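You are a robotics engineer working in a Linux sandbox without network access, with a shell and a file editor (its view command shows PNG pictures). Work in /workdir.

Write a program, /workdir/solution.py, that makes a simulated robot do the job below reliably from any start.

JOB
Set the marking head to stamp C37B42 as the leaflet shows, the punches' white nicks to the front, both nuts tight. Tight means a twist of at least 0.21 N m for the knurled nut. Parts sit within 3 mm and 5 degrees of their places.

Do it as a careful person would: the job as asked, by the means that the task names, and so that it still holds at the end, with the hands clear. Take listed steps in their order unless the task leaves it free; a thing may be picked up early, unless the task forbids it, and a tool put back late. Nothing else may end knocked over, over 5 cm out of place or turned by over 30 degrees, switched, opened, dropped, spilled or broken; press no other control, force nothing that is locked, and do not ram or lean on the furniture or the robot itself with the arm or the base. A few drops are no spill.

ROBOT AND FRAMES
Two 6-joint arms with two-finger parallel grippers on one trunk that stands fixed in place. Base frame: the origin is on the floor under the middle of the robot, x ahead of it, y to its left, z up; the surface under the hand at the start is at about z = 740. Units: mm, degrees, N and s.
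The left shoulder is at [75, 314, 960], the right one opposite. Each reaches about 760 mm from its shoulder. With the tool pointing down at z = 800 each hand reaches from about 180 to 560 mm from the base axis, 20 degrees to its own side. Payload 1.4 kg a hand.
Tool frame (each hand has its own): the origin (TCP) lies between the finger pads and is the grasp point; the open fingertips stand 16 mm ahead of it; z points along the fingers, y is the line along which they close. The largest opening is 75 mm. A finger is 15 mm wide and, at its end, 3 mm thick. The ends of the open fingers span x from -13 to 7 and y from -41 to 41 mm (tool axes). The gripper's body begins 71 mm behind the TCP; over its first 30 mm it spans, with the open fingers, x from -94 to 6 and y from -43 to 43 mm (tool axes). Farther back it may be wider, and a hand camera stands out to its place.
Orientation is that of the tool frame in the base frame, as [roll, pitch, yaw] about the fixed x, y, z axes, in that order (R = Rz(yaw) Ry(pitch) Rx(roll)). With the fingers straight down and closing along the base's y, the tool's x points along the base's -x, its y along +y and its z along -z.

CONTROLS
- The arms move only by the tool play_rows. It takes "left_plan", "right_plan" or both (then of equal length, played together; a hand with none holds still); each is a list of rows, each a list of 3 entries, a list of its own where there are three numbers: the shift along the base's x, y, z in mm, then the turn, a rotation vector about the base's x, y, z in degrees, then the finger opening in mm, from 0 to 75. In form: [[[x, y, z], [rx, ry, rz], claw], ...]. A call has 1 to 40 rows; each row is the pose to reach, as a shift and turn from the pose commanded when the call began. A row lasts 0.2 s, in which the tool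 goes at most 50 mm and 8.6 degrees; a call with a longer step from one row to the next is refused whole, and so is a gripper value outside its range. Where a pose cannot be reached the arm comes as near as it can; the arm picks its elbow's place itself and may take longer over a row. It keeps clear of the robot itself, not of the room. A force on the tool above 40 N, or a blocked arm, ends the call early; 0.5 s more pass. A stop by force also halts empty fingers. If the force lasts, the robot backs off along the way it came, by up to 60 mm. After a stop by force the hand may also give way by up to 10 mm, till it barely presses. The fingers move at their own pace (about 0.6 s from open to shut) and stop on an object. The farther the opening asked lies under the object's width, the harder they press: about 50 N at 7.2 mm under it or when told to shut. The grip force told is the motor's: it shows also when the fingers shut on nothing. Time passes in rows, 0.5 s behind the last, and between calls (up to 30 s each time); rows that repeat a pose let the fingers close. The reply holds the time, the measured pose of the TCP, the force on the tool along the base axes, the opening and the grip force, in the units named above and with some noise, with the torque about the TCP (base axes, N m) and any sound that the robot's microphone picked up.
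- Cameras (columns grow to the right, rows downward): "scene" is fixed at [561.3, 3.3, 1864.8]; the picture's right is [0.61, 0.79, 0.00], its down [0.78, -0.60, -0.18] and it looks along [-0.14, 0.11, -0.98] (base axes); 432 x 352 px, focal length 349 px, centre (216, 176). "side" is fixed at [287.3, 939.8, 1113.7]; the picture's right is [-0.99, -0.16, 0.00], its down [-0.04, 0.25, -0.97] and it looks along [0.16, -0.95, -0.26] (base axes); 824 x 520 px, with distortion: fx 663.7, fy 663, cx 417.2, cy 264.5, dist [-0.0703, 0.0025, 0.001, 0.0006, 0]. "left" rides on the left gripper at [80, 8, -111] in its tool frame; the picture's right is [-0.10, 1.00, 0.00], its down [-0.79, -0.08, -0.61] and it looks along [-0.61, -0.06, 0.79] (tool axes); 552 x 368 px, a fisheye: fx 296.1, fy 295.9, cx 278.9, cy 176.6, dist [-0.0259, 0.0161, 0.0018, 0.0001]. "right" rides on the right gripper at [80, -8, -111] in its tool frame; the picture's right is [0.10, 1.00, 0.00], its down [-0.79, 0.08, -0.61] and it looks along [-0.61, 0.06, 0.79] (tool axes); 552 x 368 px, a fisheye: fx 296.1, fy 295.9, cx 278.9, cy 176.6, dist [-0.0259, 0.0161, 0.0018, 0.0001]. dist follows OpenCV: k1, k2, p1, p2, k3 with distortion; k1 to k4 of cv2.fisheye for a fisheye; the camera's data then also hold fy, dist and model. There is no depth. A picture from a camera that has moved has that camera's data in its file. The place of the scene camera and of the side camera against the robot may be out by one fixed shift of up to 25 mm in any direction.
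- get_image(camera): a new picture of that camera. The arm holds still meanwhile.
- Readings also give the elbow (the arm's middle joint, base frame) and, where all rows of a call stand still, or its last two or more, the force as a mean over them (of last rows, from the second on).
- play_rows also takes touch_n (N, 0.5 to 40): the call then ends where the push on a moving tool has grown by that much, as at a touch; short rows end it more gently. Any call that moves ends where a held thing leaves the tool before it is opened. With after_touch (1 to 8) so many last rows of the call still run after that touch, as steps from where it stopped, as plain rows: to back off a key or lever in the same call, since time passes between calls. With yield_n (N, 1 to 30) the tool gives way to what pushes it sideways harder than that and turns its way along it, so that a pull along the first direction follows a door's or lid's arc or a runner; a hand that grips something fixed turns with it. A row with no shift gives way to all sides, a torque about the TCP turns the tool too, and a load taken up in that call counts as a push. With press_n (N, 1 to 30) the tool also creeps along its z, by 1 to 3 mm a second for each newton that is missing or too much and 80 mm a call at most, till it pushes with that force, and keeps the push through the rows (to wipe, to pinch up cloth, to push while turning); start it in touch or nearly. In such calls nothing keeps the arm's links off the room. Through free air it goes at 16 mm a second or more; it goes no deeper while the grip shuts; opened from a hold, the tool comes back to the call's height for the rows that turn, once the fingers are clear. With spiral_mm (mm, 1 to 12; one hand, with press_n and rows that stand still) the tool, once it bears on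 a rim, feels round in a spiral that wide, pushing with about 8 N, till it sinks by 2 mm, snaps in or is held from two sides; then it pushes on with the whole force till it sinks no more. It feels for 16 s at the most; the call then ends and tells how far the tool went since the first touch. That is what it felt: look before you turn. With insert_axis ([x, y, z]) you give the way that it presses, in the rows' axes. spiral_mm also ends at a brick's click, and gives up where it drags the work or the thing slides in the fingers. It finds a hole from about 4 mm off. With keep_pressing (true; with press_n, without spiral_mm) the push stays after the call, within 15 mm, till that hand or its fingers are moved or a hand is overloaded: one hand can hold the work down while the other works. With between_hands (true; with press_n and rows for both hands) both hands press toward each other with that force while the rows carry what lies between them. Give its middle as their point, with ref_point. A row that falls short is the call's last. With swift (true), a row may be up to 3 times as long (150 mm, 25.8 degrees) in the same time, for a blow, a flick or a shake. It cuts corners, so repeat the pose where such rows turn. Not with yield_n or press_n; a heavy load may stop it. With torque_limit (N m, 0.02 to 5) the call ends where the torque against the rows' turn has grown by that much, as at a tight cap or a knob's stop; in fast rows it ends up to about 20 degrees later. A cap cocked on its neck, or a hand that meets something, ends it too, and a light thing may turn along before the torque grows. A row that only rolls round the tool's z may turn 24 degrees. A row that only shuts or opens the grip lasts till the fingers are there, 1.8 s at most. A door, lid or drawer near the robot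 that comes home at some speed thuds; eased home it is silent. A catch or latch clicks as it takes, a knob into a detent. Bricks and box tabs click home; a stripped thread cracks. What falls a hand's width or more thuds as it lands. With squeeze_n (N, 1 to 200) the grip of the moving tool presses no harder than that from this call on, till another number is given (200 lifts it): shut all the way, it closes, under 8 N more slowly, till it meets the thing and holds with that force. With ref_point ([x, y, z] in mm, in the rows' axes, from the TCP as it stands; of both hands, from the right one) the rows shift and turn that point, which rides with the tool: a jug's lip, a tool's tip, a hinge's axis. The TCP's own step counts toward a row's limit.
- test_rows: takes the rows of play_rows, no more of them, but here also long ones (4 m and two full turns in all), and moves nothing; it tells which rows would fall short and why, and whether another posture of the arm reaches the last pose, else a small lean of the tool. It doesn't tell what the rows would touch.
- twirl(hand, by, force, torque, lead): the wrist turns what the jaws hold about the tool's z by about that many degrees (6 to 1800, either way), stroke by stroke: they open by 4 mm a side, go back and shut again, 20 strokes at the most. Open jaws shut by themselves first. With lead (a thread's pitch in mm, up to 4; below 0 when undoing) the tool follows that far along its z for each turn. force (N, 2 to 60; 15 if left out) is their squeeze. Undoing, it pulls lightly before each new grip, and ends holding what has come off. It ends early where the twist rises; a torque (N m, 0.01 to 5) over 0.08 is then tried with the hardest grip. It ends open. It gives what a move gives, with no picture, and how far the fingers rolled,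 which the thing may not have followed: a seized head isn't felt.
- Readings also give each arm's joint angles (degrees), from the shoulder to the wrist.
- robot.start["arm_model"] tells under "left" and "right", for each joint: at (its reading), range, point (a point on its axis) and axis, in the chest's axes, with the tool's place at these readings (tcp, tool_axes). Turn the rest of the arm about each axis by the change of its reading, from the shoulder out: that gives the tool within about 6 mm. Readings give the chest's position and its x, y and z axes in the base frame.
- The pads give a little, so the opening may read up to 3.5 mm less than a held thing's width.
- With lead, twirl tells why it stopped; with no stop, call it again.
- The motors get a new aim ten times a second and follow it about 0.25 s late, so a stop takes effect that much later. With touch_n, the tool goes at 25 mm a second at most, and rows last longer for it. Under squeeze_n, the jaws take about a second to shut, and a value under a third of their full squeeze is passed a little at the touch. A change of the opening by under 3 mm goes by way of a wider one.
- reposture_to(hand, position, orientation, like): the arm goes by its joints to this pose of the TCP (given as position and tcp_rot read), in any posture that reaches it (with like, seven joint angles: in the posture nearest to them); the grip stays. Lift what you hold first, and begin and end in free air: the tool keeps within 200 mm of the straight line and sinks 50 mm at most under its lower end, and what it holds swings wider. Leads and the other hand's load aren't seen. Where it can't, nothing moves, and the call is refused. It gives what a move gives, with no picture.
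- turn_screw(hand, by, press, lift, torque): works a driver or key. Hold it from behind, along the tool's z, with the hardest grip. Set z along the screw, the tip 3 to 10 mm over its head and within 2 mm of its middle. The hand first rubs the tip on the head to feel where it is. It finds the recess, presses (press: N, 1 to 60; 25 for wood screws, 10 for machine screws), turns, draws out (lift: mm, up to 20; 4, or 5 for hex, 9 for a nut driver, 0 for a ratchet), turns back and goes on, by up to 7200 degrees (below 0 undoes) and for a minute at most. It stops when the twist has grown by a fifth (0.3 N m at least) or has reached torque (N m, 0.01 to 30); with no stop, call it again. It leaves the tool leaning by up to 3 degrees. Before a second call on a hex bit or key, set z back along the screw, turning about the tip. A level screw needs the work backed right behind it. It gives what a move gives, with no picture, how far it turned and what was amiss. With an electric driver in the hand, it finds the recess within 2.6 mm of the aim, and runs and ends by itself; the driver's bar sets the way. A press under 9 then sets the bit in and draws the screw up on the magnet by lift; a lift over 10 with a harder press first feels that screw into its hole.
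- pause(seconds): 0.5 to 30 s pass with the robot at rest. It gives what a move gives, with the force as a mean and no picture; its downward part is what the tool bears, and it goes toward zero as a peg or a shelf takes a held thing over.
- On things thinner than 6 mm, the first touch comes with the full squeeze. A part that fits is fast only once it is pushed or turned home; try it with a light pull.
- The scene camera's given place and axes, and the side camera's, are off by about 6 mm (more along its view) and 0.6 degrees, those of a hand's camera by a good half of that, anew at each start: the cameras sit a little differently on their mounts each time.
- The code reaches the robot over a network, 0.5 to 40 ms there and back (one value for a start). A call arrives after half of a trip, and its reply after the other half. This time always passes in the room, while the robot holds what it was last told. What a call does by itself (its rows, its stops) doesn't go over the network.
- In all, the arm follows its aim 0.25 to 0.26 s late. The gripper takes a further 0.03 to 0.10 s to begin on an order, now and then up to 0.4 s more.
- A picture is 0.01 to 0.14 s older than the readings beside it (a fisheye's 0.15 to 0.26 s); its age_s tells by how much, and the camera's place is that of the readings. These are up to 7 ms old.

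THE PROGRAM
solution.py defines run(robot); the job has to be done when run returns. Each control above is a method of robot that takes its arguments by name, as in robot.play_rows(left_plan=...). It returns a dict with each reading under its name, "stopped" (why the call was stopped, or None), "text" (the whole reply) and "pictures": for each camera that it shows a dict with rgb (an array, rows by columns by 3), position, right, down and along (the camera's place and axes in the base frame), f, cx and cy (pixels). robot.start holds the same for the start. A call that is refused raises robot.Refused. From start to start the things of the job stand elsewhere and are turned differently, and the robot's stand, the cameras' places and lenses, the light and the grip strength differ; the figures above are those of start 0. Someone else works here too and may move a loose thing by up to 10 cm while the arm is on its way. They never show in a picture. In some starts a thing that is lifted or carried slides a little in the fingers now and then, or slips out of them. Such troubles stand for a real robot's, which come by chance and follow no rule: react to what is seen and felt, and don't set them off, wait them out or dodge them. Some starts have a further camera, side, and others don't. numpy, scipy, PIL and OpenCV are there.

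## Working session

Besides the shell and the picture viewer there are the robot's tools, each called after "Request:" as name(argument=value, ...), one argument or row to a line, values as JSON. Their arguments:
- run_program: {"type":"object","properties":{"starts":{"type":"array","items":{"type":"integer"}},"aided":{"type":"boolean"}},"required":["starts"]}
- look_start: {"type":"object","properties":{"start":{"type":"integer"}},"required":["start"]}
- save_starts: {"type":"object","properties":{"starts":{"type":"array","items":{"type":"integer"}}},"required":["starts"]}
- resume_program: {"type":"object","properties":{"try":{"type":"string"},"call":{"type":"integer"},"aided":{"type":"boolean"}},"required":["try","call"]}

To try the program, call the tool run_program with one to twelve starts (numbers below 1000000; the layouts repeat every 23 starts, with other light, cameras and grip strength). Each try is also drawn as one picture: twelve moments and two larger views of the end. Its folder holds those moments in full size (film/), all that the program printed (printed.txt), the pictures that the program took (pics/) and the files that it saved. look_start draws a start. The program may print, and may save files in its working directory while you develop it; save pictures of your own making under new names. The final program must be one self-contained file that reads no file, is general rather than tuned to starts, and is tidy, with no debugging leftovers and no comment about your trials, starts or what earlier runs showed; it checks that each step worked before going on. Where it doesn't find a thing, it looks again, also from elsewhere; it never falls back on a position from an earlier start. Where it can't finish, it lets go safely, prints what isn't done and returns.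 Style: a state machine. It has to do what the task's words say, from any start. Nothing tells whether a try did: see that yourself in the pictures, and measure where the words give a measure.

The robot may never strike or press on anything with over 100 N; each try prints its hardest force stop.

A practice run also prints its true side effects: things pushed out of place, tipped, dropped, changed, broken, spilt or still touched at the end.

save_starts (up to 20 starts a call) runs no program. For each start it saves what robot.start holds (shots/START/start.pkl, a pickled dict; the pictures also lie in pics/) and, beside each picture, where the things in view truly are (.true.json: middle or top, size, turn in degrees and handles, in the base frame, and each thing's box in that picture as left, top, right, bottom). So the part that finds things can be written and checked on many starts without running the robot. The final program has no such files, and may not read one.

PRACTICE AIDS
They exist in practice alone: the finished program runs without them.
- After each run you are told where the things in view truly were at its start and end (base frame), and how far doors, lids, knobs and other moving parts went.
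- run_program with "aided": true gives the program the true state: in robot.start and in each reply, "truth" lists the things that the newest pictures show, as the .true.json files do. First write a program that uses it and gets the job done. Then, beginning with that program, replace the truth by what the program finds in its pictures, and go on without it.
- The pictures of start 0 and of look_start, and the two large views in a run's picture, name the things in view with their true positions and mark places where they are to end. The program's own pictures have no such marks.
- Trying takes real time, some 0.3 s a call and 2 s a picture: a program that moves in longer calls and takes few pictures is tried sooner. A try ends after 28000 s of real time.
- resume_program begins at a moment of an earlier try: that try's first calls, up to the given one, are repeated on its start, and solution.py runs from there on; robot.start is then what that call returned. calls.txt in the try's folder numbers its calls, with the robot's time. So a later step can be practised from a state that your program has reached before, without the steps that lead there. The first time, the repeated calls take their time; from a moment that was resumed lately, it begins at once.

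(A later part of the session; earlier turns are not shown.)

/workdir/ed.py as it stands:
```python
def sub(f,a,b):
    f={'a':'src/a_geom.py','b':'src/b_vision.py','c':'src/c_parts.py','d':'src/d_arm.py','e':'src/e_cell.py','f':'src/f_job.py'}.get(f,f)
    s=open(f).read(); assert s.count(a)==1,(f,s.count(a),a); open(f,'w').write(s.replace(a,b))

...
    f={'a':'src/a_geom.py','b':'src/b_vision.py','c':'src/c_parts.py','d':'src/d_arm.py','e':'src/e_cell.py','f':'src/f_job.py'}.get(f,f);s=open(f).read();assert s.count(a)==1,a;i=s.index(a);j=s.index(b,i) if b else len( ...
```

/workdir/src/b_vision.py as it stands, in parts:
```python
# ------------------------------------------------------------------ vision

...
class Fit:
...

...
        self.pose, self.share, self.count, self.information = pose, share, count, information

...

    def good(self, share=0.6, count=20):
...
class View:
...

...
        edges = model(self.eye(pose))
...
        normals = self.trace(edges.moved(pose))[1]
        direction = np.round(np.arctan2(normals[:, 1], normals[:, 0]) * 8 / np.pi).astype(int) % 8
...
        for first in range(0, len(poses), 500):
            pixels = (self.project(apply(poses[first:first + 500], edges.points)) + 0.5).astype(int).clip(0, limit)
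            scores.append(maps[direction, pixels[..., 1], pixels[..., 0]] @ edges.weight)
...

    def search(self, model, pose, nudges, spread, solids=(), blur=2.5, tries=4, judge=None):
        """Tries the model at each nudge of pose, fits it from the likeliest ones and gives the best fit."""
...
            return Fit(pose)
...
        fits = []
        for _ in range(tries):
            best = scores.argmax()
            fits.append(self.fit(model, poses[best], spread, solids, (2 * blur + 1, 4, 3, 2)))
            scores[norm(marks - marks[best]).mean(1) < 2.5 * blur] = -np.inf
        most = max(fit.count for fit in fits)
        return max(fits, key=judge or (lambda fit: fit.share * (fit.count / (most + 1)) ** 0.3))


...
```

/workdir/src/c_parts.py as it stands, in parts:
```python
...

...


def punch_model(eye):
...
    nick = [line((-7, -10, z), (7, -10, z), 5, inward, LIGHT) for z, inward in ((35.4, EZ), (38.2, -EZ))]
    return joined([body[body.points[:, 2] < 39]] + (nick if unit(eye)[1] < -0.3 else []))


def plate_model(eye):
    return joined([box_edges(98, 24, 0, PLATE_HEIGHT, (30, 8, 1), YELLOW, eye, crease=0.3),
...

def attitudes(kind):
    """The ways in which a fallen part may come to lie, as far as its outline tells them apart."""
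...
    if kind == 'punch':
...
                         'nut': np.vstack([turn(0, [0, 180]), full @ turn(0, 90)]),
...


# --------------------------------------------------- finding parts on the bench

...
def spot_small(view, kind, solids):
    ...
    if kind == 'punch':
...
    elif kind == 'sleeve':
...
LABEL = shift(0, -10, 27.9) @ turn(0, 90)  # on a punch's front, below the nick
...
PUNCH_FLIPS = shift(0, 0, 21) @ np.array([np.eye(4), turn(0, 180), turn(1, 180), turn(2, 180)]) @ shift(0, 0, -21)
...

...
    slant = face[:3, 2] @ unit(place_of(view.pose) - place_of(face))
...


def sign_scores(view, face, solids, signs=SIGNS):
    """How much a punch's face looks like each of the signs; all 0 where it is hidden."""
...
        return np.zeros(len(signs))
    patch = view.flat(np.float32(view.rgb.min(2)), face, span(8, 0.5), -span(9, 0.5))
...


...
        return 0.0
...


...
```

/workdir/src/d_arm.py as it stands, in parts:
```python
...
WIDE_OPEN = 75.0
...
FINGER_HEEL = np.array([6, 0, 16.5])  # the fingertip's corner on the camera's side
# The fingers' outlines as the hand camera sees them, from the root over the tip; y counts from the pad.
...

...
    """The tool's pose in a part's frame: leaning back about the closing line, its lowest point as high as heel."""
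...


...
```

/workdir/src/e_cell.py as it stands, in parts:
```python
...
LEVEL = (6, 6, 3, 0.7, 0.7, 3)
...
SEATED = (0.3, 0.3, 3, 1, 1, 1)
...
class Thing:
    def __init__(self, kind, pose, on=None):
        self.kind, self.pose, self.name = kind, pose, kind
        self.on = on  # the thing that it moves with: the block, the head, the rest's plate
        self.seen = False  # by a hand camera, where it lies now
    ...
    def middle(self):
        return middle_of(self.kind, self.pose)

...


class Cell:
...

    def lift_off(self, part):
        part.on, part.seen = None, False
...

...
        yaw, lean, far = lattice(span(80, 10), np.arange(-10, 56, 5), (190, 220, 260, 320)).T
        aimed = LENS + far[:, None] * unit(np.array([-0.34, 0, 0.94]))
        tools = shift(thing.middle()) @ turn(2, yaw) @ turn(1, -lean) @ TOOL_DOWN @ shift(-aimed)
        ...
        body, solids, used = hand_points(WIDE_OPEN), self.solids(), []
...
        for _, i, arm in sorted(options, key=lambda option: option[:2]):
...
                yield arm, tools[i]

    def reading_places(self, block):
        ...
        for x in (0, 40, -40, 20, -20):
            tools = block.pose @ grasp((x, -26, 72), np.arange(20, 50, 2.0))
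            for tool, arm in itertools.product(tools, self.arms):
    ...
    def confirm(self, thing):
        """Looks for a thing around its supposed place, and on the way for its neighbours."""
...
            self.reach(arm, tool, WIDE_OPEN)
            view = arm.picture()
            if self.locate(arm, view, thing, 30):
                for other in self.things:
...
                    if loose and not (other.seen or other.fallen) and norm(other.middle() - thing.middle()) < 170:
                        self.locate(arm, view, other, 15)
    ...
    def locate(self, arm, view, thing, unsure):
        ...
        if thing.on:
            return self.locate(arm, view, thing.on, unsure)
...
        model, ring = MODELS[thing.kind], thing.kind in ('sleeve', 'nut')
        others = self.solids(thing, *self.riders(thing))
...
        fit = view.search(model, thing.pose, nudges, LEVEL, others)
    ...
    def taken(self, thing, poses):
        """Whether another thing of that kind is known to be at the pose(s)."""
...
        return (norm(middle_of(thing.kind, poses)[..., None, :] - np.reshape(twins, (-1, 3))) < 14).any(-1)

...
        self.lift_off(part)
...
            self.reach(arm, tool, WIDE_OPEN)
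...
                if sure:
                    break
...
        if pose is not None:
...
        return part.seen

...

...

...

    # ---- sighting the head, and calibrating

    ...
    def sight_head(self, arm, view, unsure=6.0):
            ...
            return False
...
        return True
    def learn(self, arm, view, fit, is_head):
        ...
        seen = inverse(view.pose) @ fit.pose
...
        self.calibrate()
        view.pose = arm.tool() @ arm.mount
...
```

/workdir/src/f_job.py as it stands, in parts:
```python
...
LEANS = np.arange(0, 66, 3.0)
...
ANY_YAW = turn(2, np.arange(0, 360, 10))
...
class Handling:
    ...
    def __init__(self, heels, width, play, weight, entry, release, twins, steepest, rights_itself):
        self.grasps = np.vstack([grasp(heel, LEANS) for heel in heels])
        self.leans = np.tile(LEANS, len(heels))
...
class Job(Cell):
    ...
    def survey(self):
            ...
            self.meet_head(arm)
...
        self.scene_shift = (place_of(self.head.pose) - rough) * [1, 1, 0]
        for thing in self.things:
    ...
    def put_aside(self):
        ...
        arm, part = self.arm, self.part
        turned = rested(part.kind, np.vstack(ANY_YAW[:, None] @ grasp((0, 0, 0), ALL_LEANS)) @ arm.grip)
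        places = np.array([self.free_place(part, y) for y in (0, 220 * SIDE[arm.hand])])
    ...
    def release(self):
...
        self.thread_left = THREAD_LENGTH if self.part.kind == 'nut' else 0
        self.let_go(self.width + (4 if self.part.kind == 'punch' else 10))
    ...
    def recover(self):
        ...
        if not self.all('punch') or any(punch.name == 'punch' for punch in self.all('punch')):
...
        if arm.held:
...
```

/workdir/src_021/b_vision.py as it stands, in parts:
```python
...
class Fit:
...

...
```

View /workdir/pics/a.png

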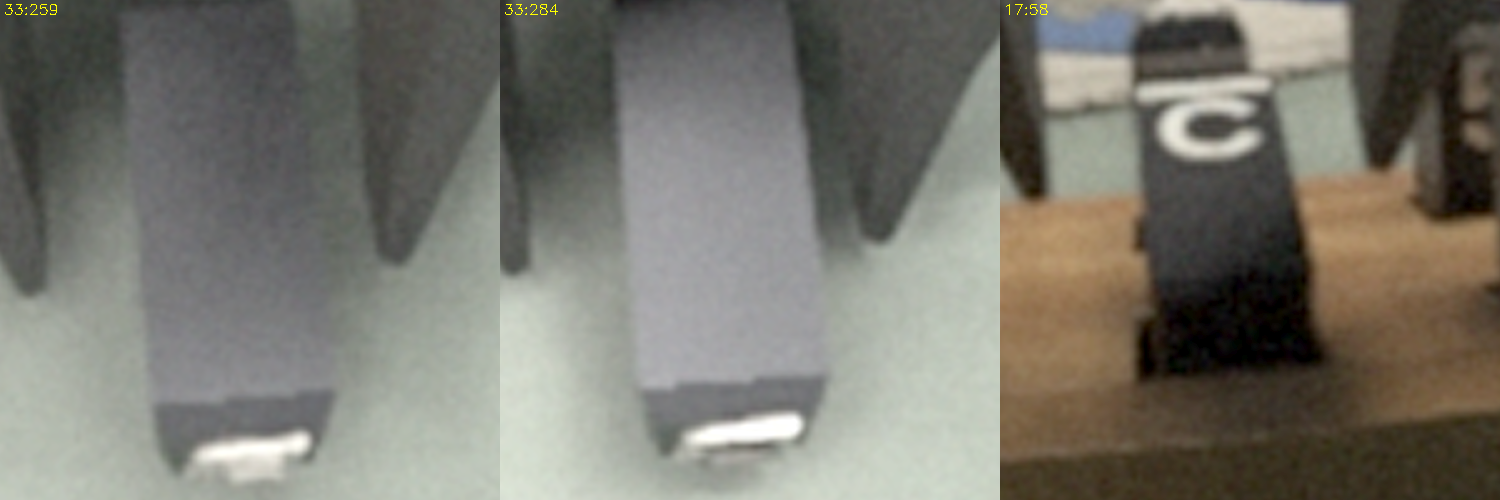

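```bash
cd /workdir && cp -r src src_021 && python - <<'E'
from ed import sub
import re
def cut(f,a,b,new):
    f={'b':'src/b_vision.py','c':'src/c_parts.py','d':'src/d_arm.py','e':'src/e_cell.py','f':'src/f_job.py'}[f];s=open(f).read();i=s.index(a);j=s.index(b,i) if b else len(s);open(f,'w').write(s[:i]+new+s[j:])
open('ed.py','a').write('''
def cut(f,a,b,new):
    f={'a':'src/a_geom.py','b':'src/b_vision.py','c':'src/c_parts.py','d':'src/d_arm.py','e':'src/e_cell.py','f':'src/f_job.py'}.get(f,f);s=open(f).read();assert s.count(a)==1,a;i=s.index(a);j=s.index(b,i) if b else len(s);open(f,'w').write(s[:i]+new+s[j:])
''')
cut('b','    def search(self',None,'''    def likeness(self, model, pose, poses, blur, count=160):
        """How well the model's edges, as they look at pose, meet the picture's at each of the poses."""
        edges = model(self.eye(pose))
        edges = edges[np.linspace(0, len(edges) - 1, min(len(edges), count)).astype(int)]
        normals = self.trace(edges.moved(pose))[1]
        direction = np.round(np.arctan2(normals[:, 1], normals[:, 0]) * 8 / np.pi).astype(int) % 8
        maps, limit, scores = self.edge_maps(blur), np.array(self.free.shape[::-1]) - 1, []
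        for first in range(0, len(poses), 500):
            pixels = (self.project(apply(poses[first:first + 500], edges.points)) + 0.5).astype(int).clip(0, limit)
            scores.append(maps[direction, pixels[..., 1], pixels[..., 0]] @ edges.weight)
        return np.concatenate(scores) / (edges.weight.sum() + 1)

    def search(self, model, pose, nudges, spread, solids=(), blur=2.5, tries=4, judge=None):
        """Tries the model at each nudge of pose, fits it from the likeliest ones and gives the best fit."""
        poses, points = nudged(pose, nudges), model(self.eye(pose)).points
        if len(points) < 6:
            return Fit(pose)
        scores = self.likeness(model, pose, poses, blur)
        marks = self.project(apply(poses, points[::len(points) // 5]))
        fits = []
        for _ in range(tries):
            best = scores.argmax()
            fits.append(self.fit(model, poses[best], spread, solids, (2 * blur + 1, 4, 3, 2)))
            scores[norm(marks - marks[best]).mean(1) < 2.5 * blur] = -np.inf
        most = max(fit.count for fit in fits)
        return max(fits, key=judge or (lambda fit: fit.share * (fit.count / (most + 1)) ** 0.3))


def fit_together(views, model, pose, spread, solids):
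    """Fits a model to several views, each of which may be a little out. Hidden edges count a little against it."""
    doubt = (1, 1, 1, 0.5, 0.5, 0.5)
    for reaches in ((7, 4), (5, 3), (3, 2)):
        fits = [view.fit(model, pose, spread, solids, reaches) for view in views]
        weight = sum(fit.weight(doubt) for fit in fits) + np.diag(0.3 / np.square(spread))
        pose = nudged(pose, np.linalg.solve(weight, sum(fit.weight(doubt) @ between(pose, fit.pose) for fit in fits)))
    fits = [view.fit(model, pose, doubt, solids, (3, 2)) for view in views]
    count, whole = sum(fit.count for fit in fits), sum(len(model(view.eye(pose))) for view in views)
    return Fit(pose, sum(fit.share * fit.count for fit in fits) / (0.8 * count + 0.2 * whole), count)

''')
sub('b','''    def __init__(self, pose, share=0.0, count=0, information=None):
        self.pose, self.share, self.count, self.information = pose, share, count, information
''','''    def __init__(self, pose, share=0.0, count=0, information=0.0):
        self.pose, self.share, self.count, self.information = pose, share, count, information

    def weight(self, doubt):
        """The information that is left where the camera's own pose is so much in doubt."""
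        return np.linalg.inv(np.linalg.inv(self.information + 1e-4 * np.eye(6)) + np.diag(np.square(doubt)))
''')
sub('e','''        doubt = np.array([0.6, 0.6, 0.6, 0.12, 0.12, 0.12] if is_head else [1e5, 1e5, 0.6, 0.15, 0.15, 1e5])
        weight = np.linalg.inv(np.linalg.inv(fit.information + 1e-4 * np.eye(6)) + np.diag(doubt ** 2))
        self.sightings.append((arm, arm.q + arm.bending(arm.q) - arm.offsets, arm.mount @ seen, np.linalg.cholesky(weight).T))
''','''        weight = fit.weight((0.6, 0.6, 0.6, 0.12, 0.12, 0.12) if is_head else (1e5, 1e5, 0.6, 0.15, 0.15, 1e5))
        angles = arm.q + arm.bending(arm.q) - arm.offsets
        self.sightings.append((arm, angles, arm.mount @ seen, np.linalg.cholesky(weight).T))
''')
# parts
cut('c','def punch_outline','def plate_model','''def punch_outline(eye, crease=0.4):
    return box_edges(8, 10, 0, 42, (6, 7, 14), DARK, eye, crease)


def punch_model(eye):
    body = punch_outline(eye, crease=0)
    nick = [line((-7, -10, z), (7, -10, z), 5, inward, LIGHT) for z, inward in ((35.4, EZ), (38.2, -EZ))]
    return joined([body[body.points[:, 2] < 39]] + (nick if unit(eye)[1] < -0.3 else []))


''')
cut('c','def attitudes','# -------','''def attitudes(kind):
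    """The ways in which a fallen part may come to lie, as far as its outline tells them apart."""
    half, full = turn(2, np.arange(0, 180, 15)), turn(2, np.arange(0, 360, 15))
    if kind == 'punch':
        flat = rested(kind, np.vstack([half, half @ turn(0, 90), half @ turn(1, 90)]))
        askew = rested(kind, np.vstack([half, full @ turn(0, 20), full @ turn(0, 60), full @ turn(1, 50)]))
        return np.vstack([flat, shift(0, 0, -9) @ askew])  # askew: with one end in a pocket
    return rested(kind, {'sleeve': np.vstack([turn(0, [0]), half @ turn(0, 90)]),
                         'nut': np.vstack([turn(0, [0, 180]), full @ turn(0, 90)]),
                         'plate': turn(2, np.arange(0, 180, 4))}[kind])


''')
cut('c','def sign_scores',None,'''def faces(view, face, solids):
    """Whether a view shows a punch's face well enough to read it."""
    slant = face[:3, 2] @ unit(place_of(view.pose) - place_of(face))
    return slant > 0.3 and view.shows(apply(face, LABEL_MARKS), solids).all()


def sign_scores(view, face, solids, signs=SIGNS):
    """How much a punch's face looks like each of the signs; all 0 where it is hidden."""
    if not faces(view, face, solids):
        return np.zeros(len(signs))
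    patch = view.flat(np.float32(view.rgb.min(2)), face, span(8, 0.5), -span(9, 0.5))
    scores = [cv2.matchTemplate(patch, sign_template(sign), cv2.TM_CCOEFF_NORMED).max() for sign in signs]
    return np.array(scores) * min(np.log(patch[6:-6, 6:-6] + 10).std() / 0.12, 1)


def marking(view, face, solids):
    """From 1 where a punch's face bears white strokes to -1 where it is blank; 0 where it is hidden."""
    if not faces(view, face, solids):
        return 0.0
    patch = view.flat(view.lab, face, span(4.5, 0.5), span(5.5, 0.5))[..., 0]
    return np.clip(patch.std() / (patch.mean() + 20) / 0.05 - 2, -1, 1)


def way_round(views, pose, solids):
    """Of the four poses with a punch's outline, the one whose label and die fit the views; and by how much."""
    poses = pose @ PUNCH_FLIPS
    marks = [sum(marking(view, each @ face, solids) for view in views for face in (LABEL, DIE)) for each in poses]
    say('flips', marks)  # DEV
    return poses[np.argmax(marks)], max(marks) - sorted(marks)[-2]


''')
sub('c',"        response, least = bench.disc_response(ramp(-bench.light, 0.15, 0.9) * bench.seen, (0, 10), (30, 38)), 0.2",
"""        dark = bench.disc_response(ramp(-bench.light, 0.05, 0.6) * bench.seen, (0, 10), (30, 38))
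        response, least = dark * bench.roundness(36), 0.06""")
sub('c',"DIE = shift(0, 0, 42.8) @ np.diag([-1.05, 1.28, 1, 1])  # the mirrored, taller sign on its top","DIE = shift(0, 0, 42.8)  # the mirrored sign on its top")
sub('d','''    behind = -7.5 * np.cos(np.radians(1.5 * np.asarray(lean)))
    return shift(heel) @ turn(2, 90 + np.asarray(yaw)) @ shift(behind, 0, 0) @ turn(1, -lean) @ TOOL_DOWN @ shift(-FINGER_HEEL)
''','''    behind, above = -7.5 * np.cos(np.radians(1.5 * lean)), np.maximum(-12 * np.sin(np.radians(lean)), 0)
    return shift(heel) @ turn(2, 90) @ shift(behind, 0, above) @ turn(1, -lean) @ TOOL_DOWN @ shift(-FINGER_HEEL)
''')
sub('d','def grasp(heel, yaw, lean):','def grasp(heel, lean):')
sub('e','grasp((x, -26, 72), 0, np','grasp((x, -26, 72), np')
sub('f','grasp(heel, 0, LEANS)','grasp(heel, LEANS)')
sub('f','grasp((0, 0, 0), 0, ALL_LEANS)','grasp((0, 0, 0), ALL_LEANS)')
sub('f','ALL_LEANS = np.arange(-39, 61, 3.0)','ALL_LEANS = np.arange(-54, 64, 3.0)')
# cell
cut('e','    def move_head','    def lift_off','')
sub('e',"self.move_head(self.learn(arm, view, fit, True))","self.move(self.head, self.learn(arm, view, fit, True))")
sub('e',"FALLEN = (6, 6, 2, 6, 6, 8)","FALLEN = (5, 5, 5, 8, 8, 8)")
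sub('e',"# the thing that it goes with: a punch's block, the rest's plate","# the thing that it moves with: the block, the head, the rest's plate")
sub('e','''    def viewpoints(self, thing, margin=30, arms=None):
        """Arms and tool poses that show a thing beyond the fingertips, from a few different sides."""''','''    def viewpoints(self, thing, margin=30, arms=None, apart=0):
        """Arms and tool poses that show a thing beyond the fingertips, from sides so many degrees apart."""''')
sub('e','''        for _, i, arm in sorted(options, key=lambda option: option[:2]):
            if all(abs(yaw[i] - other) >= 30 for other in used) and clearance(tools[i], body, solids) > margin:
                used.append(yaw[i])
''','''        sides = unit(place_of(tools @ shift(LENS)) - thing.middle())
        for _, i, arm in sorted(options, key=lambda option: option[:2]):
            new = all(abs(yaw[i] - yaw[k]) >= 30 and sides[i] @ sides[k] < np.cos(np.radians(apart)) for k in used)
            if new and clearance(tools[i], body, solids) > margin:
                used.append(i)
''')
sub('e',"aimed = [80, 0, -111] + far","aimed = LENS + far")
sub('d',"FINGER_HEEL =","LENS = np.array([80, 0, -111.0])\nFINGER_HEEL =")
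sub('e','''        for arm, tool in itertools.islice(self.viewpoints(thing), 3 if thing.fallen else 2):
            self.reach(arm, tool, WIDE_OPEN)
            view = arm.picture()
            if self.rummage(arm, view, thing) if thing.fallen else self.locate(arm, view, thing, 30):
                for other in self.things:
                    loose = other.kind in ('block', 'plate', 'sleeve', 'nut') and other.seat is None
''','''        if thing.fallen:
            return self.rummage(thing)
        for arm, tool in itertools.islice(self.viewpoints(thing), 2):
            self.reach(arm, tool, WIDE_OPEN)
            view = arm.picture()
            if self.locate(arm, view, thing, 30):
                for other in self.things:
                    loose = other.kind in ('block', 'plate', 'sleeve', 'nut') and not other.on
''')
sub('e','''            return self.locate(arm, view, thing.on, unsure)
''','''            return self.locate(arm, view, thing.on, unsure)
        if thing is self.head:
            return self.sight_head(arm, view)
''')
sub('e',"        nudges = lattice(span(unsure, 2.5), span(unsure, 2.5), [0], [0], [0], [0] if ring else span(unsure / 5, 2))",
"""        heights, yaws = span(4, 4) if thing.kind == 'block' else [0], [0] if ring else span(unsure / 5, 2)
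        nudges = lattice(span(unsure, 2.5), span(unsure, 2.5), heights, [0], [0], yaws)""")
sub('e','''        twins = [other.middle() for other in self.all(thing.kind)
                 if other is not thing and (other.seen or other.on or other.seat is not None)]''','''        twins = [other.middle() for other in self.all(thing.kind) if other is not thing and (other.seen or other.on)]''')
cut('e','    def rummage','    # ---- sighting','''    def rummage(self, part):
        """Finds a fallen part in any attitude, from several sides; the head or the block ties the views together."""
        self.lift_off(part)
        anchor = min([self.head] + self.all('block'), key=lambda thing: thing.distance(part))
        views, pose = [], None
        for arm, tool in itertools.islice(self.viewpoints(part, apart=28), 6):
            self.reach(arm, tool, WIDE_OPEN)
            views.append(arm.picture())
            if anchor.distance(part) < 100:
                self.tie(views[-1], anchor)
            if len(views) >= 3:
                pose, sure = self.make_out(part, views)
                if sure:
                    break
        if 1 < len(views) < 3:
            pose = self.make_out(part, views)[0]
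        if pose is not None:
            part.pose, part.seen, part.fallen = squared(part.kind, pose), True, False
            part.on = anchor if anchor.distance(part) < 25 else None
        return part.seen

    def tie(self, view, anchor):
        """Corrects a view's pose, so that the head or the block appears where it is thought to be."""
        model, solids = self.head_model if anchor is self.head else block_model, self.solids(anchor)
        fit = view.search(model, anchor.pose, lattice(span(9, 3), span(9, 3), span(4, 4), [0], [0], [0]), LOOSE, solids)
        if fit.good(0.7, 60):
            view.pose = anchor.pose @ inverse(fit.pose) @ view.pose

    def resting_places(self, part):
        """Nudges from the origin to places around a part on which it might lie: the bench, and the things' tops."""
        places = lattice(span(72, 4), span(72, 4), [0])
        places = places[norm(places) < 74] + np.r_[part.middle()[:2], self.head.pose[2, 3] - 1]
        levels = [places]
        for solid in self.solids(part):
            height = solid.pose[2, 3] - places[0, 2]
            if height < 100 and 5 < solid.half[0] < 150:
                over = solid.distance(places + height * EZ) < (25 if part.kind == 'plate' else 3)
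                levels.append(places[over] + (height + solid.half[2]) * EZ)
        return np.pad(np.vstack(levels), ((0, 0), (0, 3)))

    def make_out(self, part, views):
        """A fallen part's pose as the views show it, or None; and whether that is beyond doubt."""
        model = punch_outline if part.kind == 'punch' else MODELS[part.kind]
        solids = [solid for solid in self.solids(part) if solid.distance(part.middle()) < 200]
        places, guesses = self.resting_places(part), [(np.inf, part.pose)]
        for attitude in attitudes(part.kind):
            poses = nudged(attitude, places)
            poses, central = poses[~self.taken(part, poses)], nudged(attitude, places.mean(0))
            scores = sum(view.likeness(model, central, poses, 3, 40) for view in views)
            for _ in range(2):
                guesses.append((scores.max(), poses[scores.argmax()]))
                scores[norm(place_of(poses) - place_of(guesses[-1][1])) < 10] = -np.inf
        guesses.sort(key=lambda guess: -guess[0])
        fits = [fit_together(views, model, pose, FALLEN, solids) for _, pose in guesses[:40]]
        fit = max(fits, key=lambda fit: fit.share - self.taken(part, fit.pose))
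        say('make_out', part.name, len(views), fit.share, fit.count, fits.index(fit), middle_of(part.kind, fit.pose), lean_of(fit.pose), yaw_of(fit.pose)); [_note(v, model, fit, solids) for v in views[-1:]]  # DEV
        if fit.share < 0.62 or self.taken(part, fit.pose):
            return None, fit.share < 0.5
        pose, lead = way_round(views, fit.pose, solids) if part.kind == 'punch' else (fit.pose, 1)
        return pose, lead > 0.8 and fit.share > 0.7

''')
sub('e','''        return middle_of(self.kind, self.pose)
''','''        return middle_of(self.kind, self.pose)

    def distance(self, other):
        return min(solid.distance(other.middle()) for solid in self.solids()[:3])
''')
sub('f','''        self.part.seat = self.seat
''','''        self.part.seat, self.part.on, self.part.pose = self.seat, self.head, self.head.pose @ self.seat
''')
sub('f','''        self.move_head(self.head.pose)
''','')
sub('f','''        self.scene_shift = (place''','''        self.head.seen = True
        self.scene_shift = (place''')
sub('f',"return self.read_punches if self.scene_shift.any() else self.survey","return self.read_punches if self.head and self.head.seen else self.survey")
E
cat > mo.py <<'E'
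from rp import *
import sys,time
def trial(run,key,ns,draw_=None):
    j=state(run,ns[0]);out=[];lib.say=lambda *a:out.append(a);W=j.head.pose@inverse(true_head(run));c=apply(W,np.array([key[1]]))[0]
    p=j.part;p.seat=None;j.lift_off(p);p.pose=lying(p.kind,c[0]+13,c[1]-9)
    for t in j.things:
        if t.seat is not None: t.on=j.head
    for a in j.arms: a.held=None
    anchor=min([j.head]+j.all('block'),key=lambda t:t.distance(p));V=[pic(j,run,n)[1] for n in ns]
    for v in V:
        if anchor.distance(p)<100: j.tie(v,anchor)
    t0=time.time();pose,sure=j.make_out(p,V);o=out[0]
    print(run[9:],key[0],key[2:],ns,'|',round(o[3],2),o[5],(o[6]-c).round(),*((lean_of(pose).round(),yaw_of(pose).round()) if pose is not None else ('NONE',o[7].round(),o[8].round())),sure,[np.round(x[1],1) for x in out[1:]],round(time.time()-t0),flush=True)
    return j,V,pose
if __name__=='__main__':
    C=[c for c in pickle.load(open('cases.pkl','rb')) if len(c[2])>1 or c[1][3]>30]
    for run,k,g in C[int(sys.argv[1])::2]:
        ch=[g[0]]
        while len(ch)<min(3,len(g)): ch.append(min(g,key=lambda x:max(x[1]@y[1] for y in ch)))
        trial(run,k,[n for n,_ in ch])
E
(python mo.py 0 > /tmp/a1 2>&1 & python mo.py 1 > /tmp/a2 2>&1; wait); cat /tmp/a1 /tmp/a2
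```

```text
10 punch 7 (-88.0, 0) [479, 483, 487] | 0.77 8 [-0. -0. -0.] 2.0 -88.0 True [array([ 3., -2.,  0.,  5.])] 5
12 punch B (-90.0, 90) [161, 169, 178] | 0.72 1 [-1. -0.  2.] 89.0 -88.0 True [array([ 0. , -1.3,  1.7, -3. ])] 5
17 punch 3 (-84.0, 90) [156, 235, 160] | 0.8 3 [-1. -0.  0.] 91.0 -83.0 True [array([ 0., -3.,  0.,  3.])] 4
20 punch C (-90.0, 12) [112, 121, 171] | 0.78 6 [ 0.  1. -0.] 13.0 -91.0 False [array([3., 0., 0., 3.])] 4
21 punch C (-90.0, 90) [100, 157, 165] | 0.6 19 [-5. -0. -1.] NONE 89.0 90.0 False [] 4
3 punch 3 (-90.0, 90) [108, 347, 508] | 0.67 4 [2. 1. 0.] 91.0 -87.0 False [array([ 0., -2.,  1., -3.])] 5
17 punch C (-119.0, 68) [50] | 0.91 14 [ 5.  1. -1.] 74.0 -117.0 True [array([ 0., -1.,  0.,  1.])] 1
18 punch C (-124.0, 67) [50, 54] | 0.72 1 [-1.  1.  2.] 73.0 -121.0 True [array([ 0., -2.,  0.,  2.])] 3
33 punch B (-62.0, 90) [195] | 0.8 6 [-1.  3. -3.] 94.0 -65.0 True [array([ 0. , -1. ,  0. ,  0.8])] 1
33 punch B (-109.0, 90) [272] | 0.85 19 [ 0. -4. -2.] 65.0 -108.0 True [array([ 0. , -1. ,  0. ,  0.9])] 1
10 plate (-90.0, 10) [740, 744, 748] | 0.81 1 [ 0.  1. -2.] 8.0 89.0 True [] 5
16 punch 2 (-91.0, 23) [224, 232, 247] | 0.87 14 [ 1. -0. -1.] 23.0 -90.0 False [array([3., 0., 0., 3.])] 5
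19 punch 4 (-89.0, 90) [314, 318, 323] | 0.7 1 [ 2.  0. -1.] 89.0 -89.0 True [array([ 0., -1.,  2., -3.])] 5
20 punch C (-90.0, 0) [188, 259, 299] | 0.66 4 [-2.  0.  2.] 2.0 -89.0 False [array([6., 0., 0., 3.])] 4
23 punch 7 (-93.0, 90) [164, 219, 261] | 0.61 1 [-9. -2.  6.] NONE 89.0 88.0 False [] 5
5 punch C (-90.0, 15) [87, 196, 208] | 0.68 2 [-0. -0. -1.] 15.0 -90.0 False [array([ 4.,  0., -1.,  3.])] 4
17 punch C (-120.0, 55) [95, 148, 107] | 0.64 5 [ 6.  1. -4.] 67.0 4.0 False [array([0.8, 0. , 0. , 0. ])] 4
33 punch B (-69.0, 65) [137] | 0.9 22 [-3.  1. -0.] 71.0 -70.0 True [array([ 0., -1.,  0.,  1.])] 1
33 punch B (-73.0, 90) [215] | 0.77 9 [ 32. -46.   1.] 119.0 89.0 False [array([-1.,  0.,  0., -1.])] 1
```

```bash
cd /workdir && cat > mo2.py <<'E'
from mo import *
def tiles(V,pose,model,s=3,half=42):
    o=[]
    for v in V:
        E=model(v.eye(pose)).moved(pose);U=v.project(E.points);c=U.mean(0)
        M=np.array([[-s,0,s*(c[0]+half)],[0,-s,s*(c[1]+half)]],float)
        im=gam(cv2.warpAffine(v.rgb,M,(int(2*s*half),)*2,flags=cv2.INTER_CUBIC),.7).copy()
        for u in U: cv2.circle(im,tuple(np.int32((M@np.r_[u,1])*16).tolist()),14,(255,0,255),-1,cv2.LINE_AA,4)
        o.append(im)
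    return o
if __name__=='__main__':
    ims=[];last=[]
    lib._note=lambda v,m,f,s:last.append((f,m))
    C=pickle.load(open('cases.pkl','rb'))
    for run,ns in [('020_start21',[100,157,165]),('020_start23',[164,219,261]),('021_start17',[95,148,107]),('020_start3',[108,347,508]),('020_start12',[161,169,178]),('020_start5',[87,196,208])]:
        k=[k for r,k,g in C if r==run and g[0][0]==ns[0]][0];j,V,p=trial(run,k,ns);ims+=tiles(V,last[-1][0].pose,last[-1][1])
    grid(ims,6)
E
python mo2.py >/dev/null
```

```text
(no output)
```

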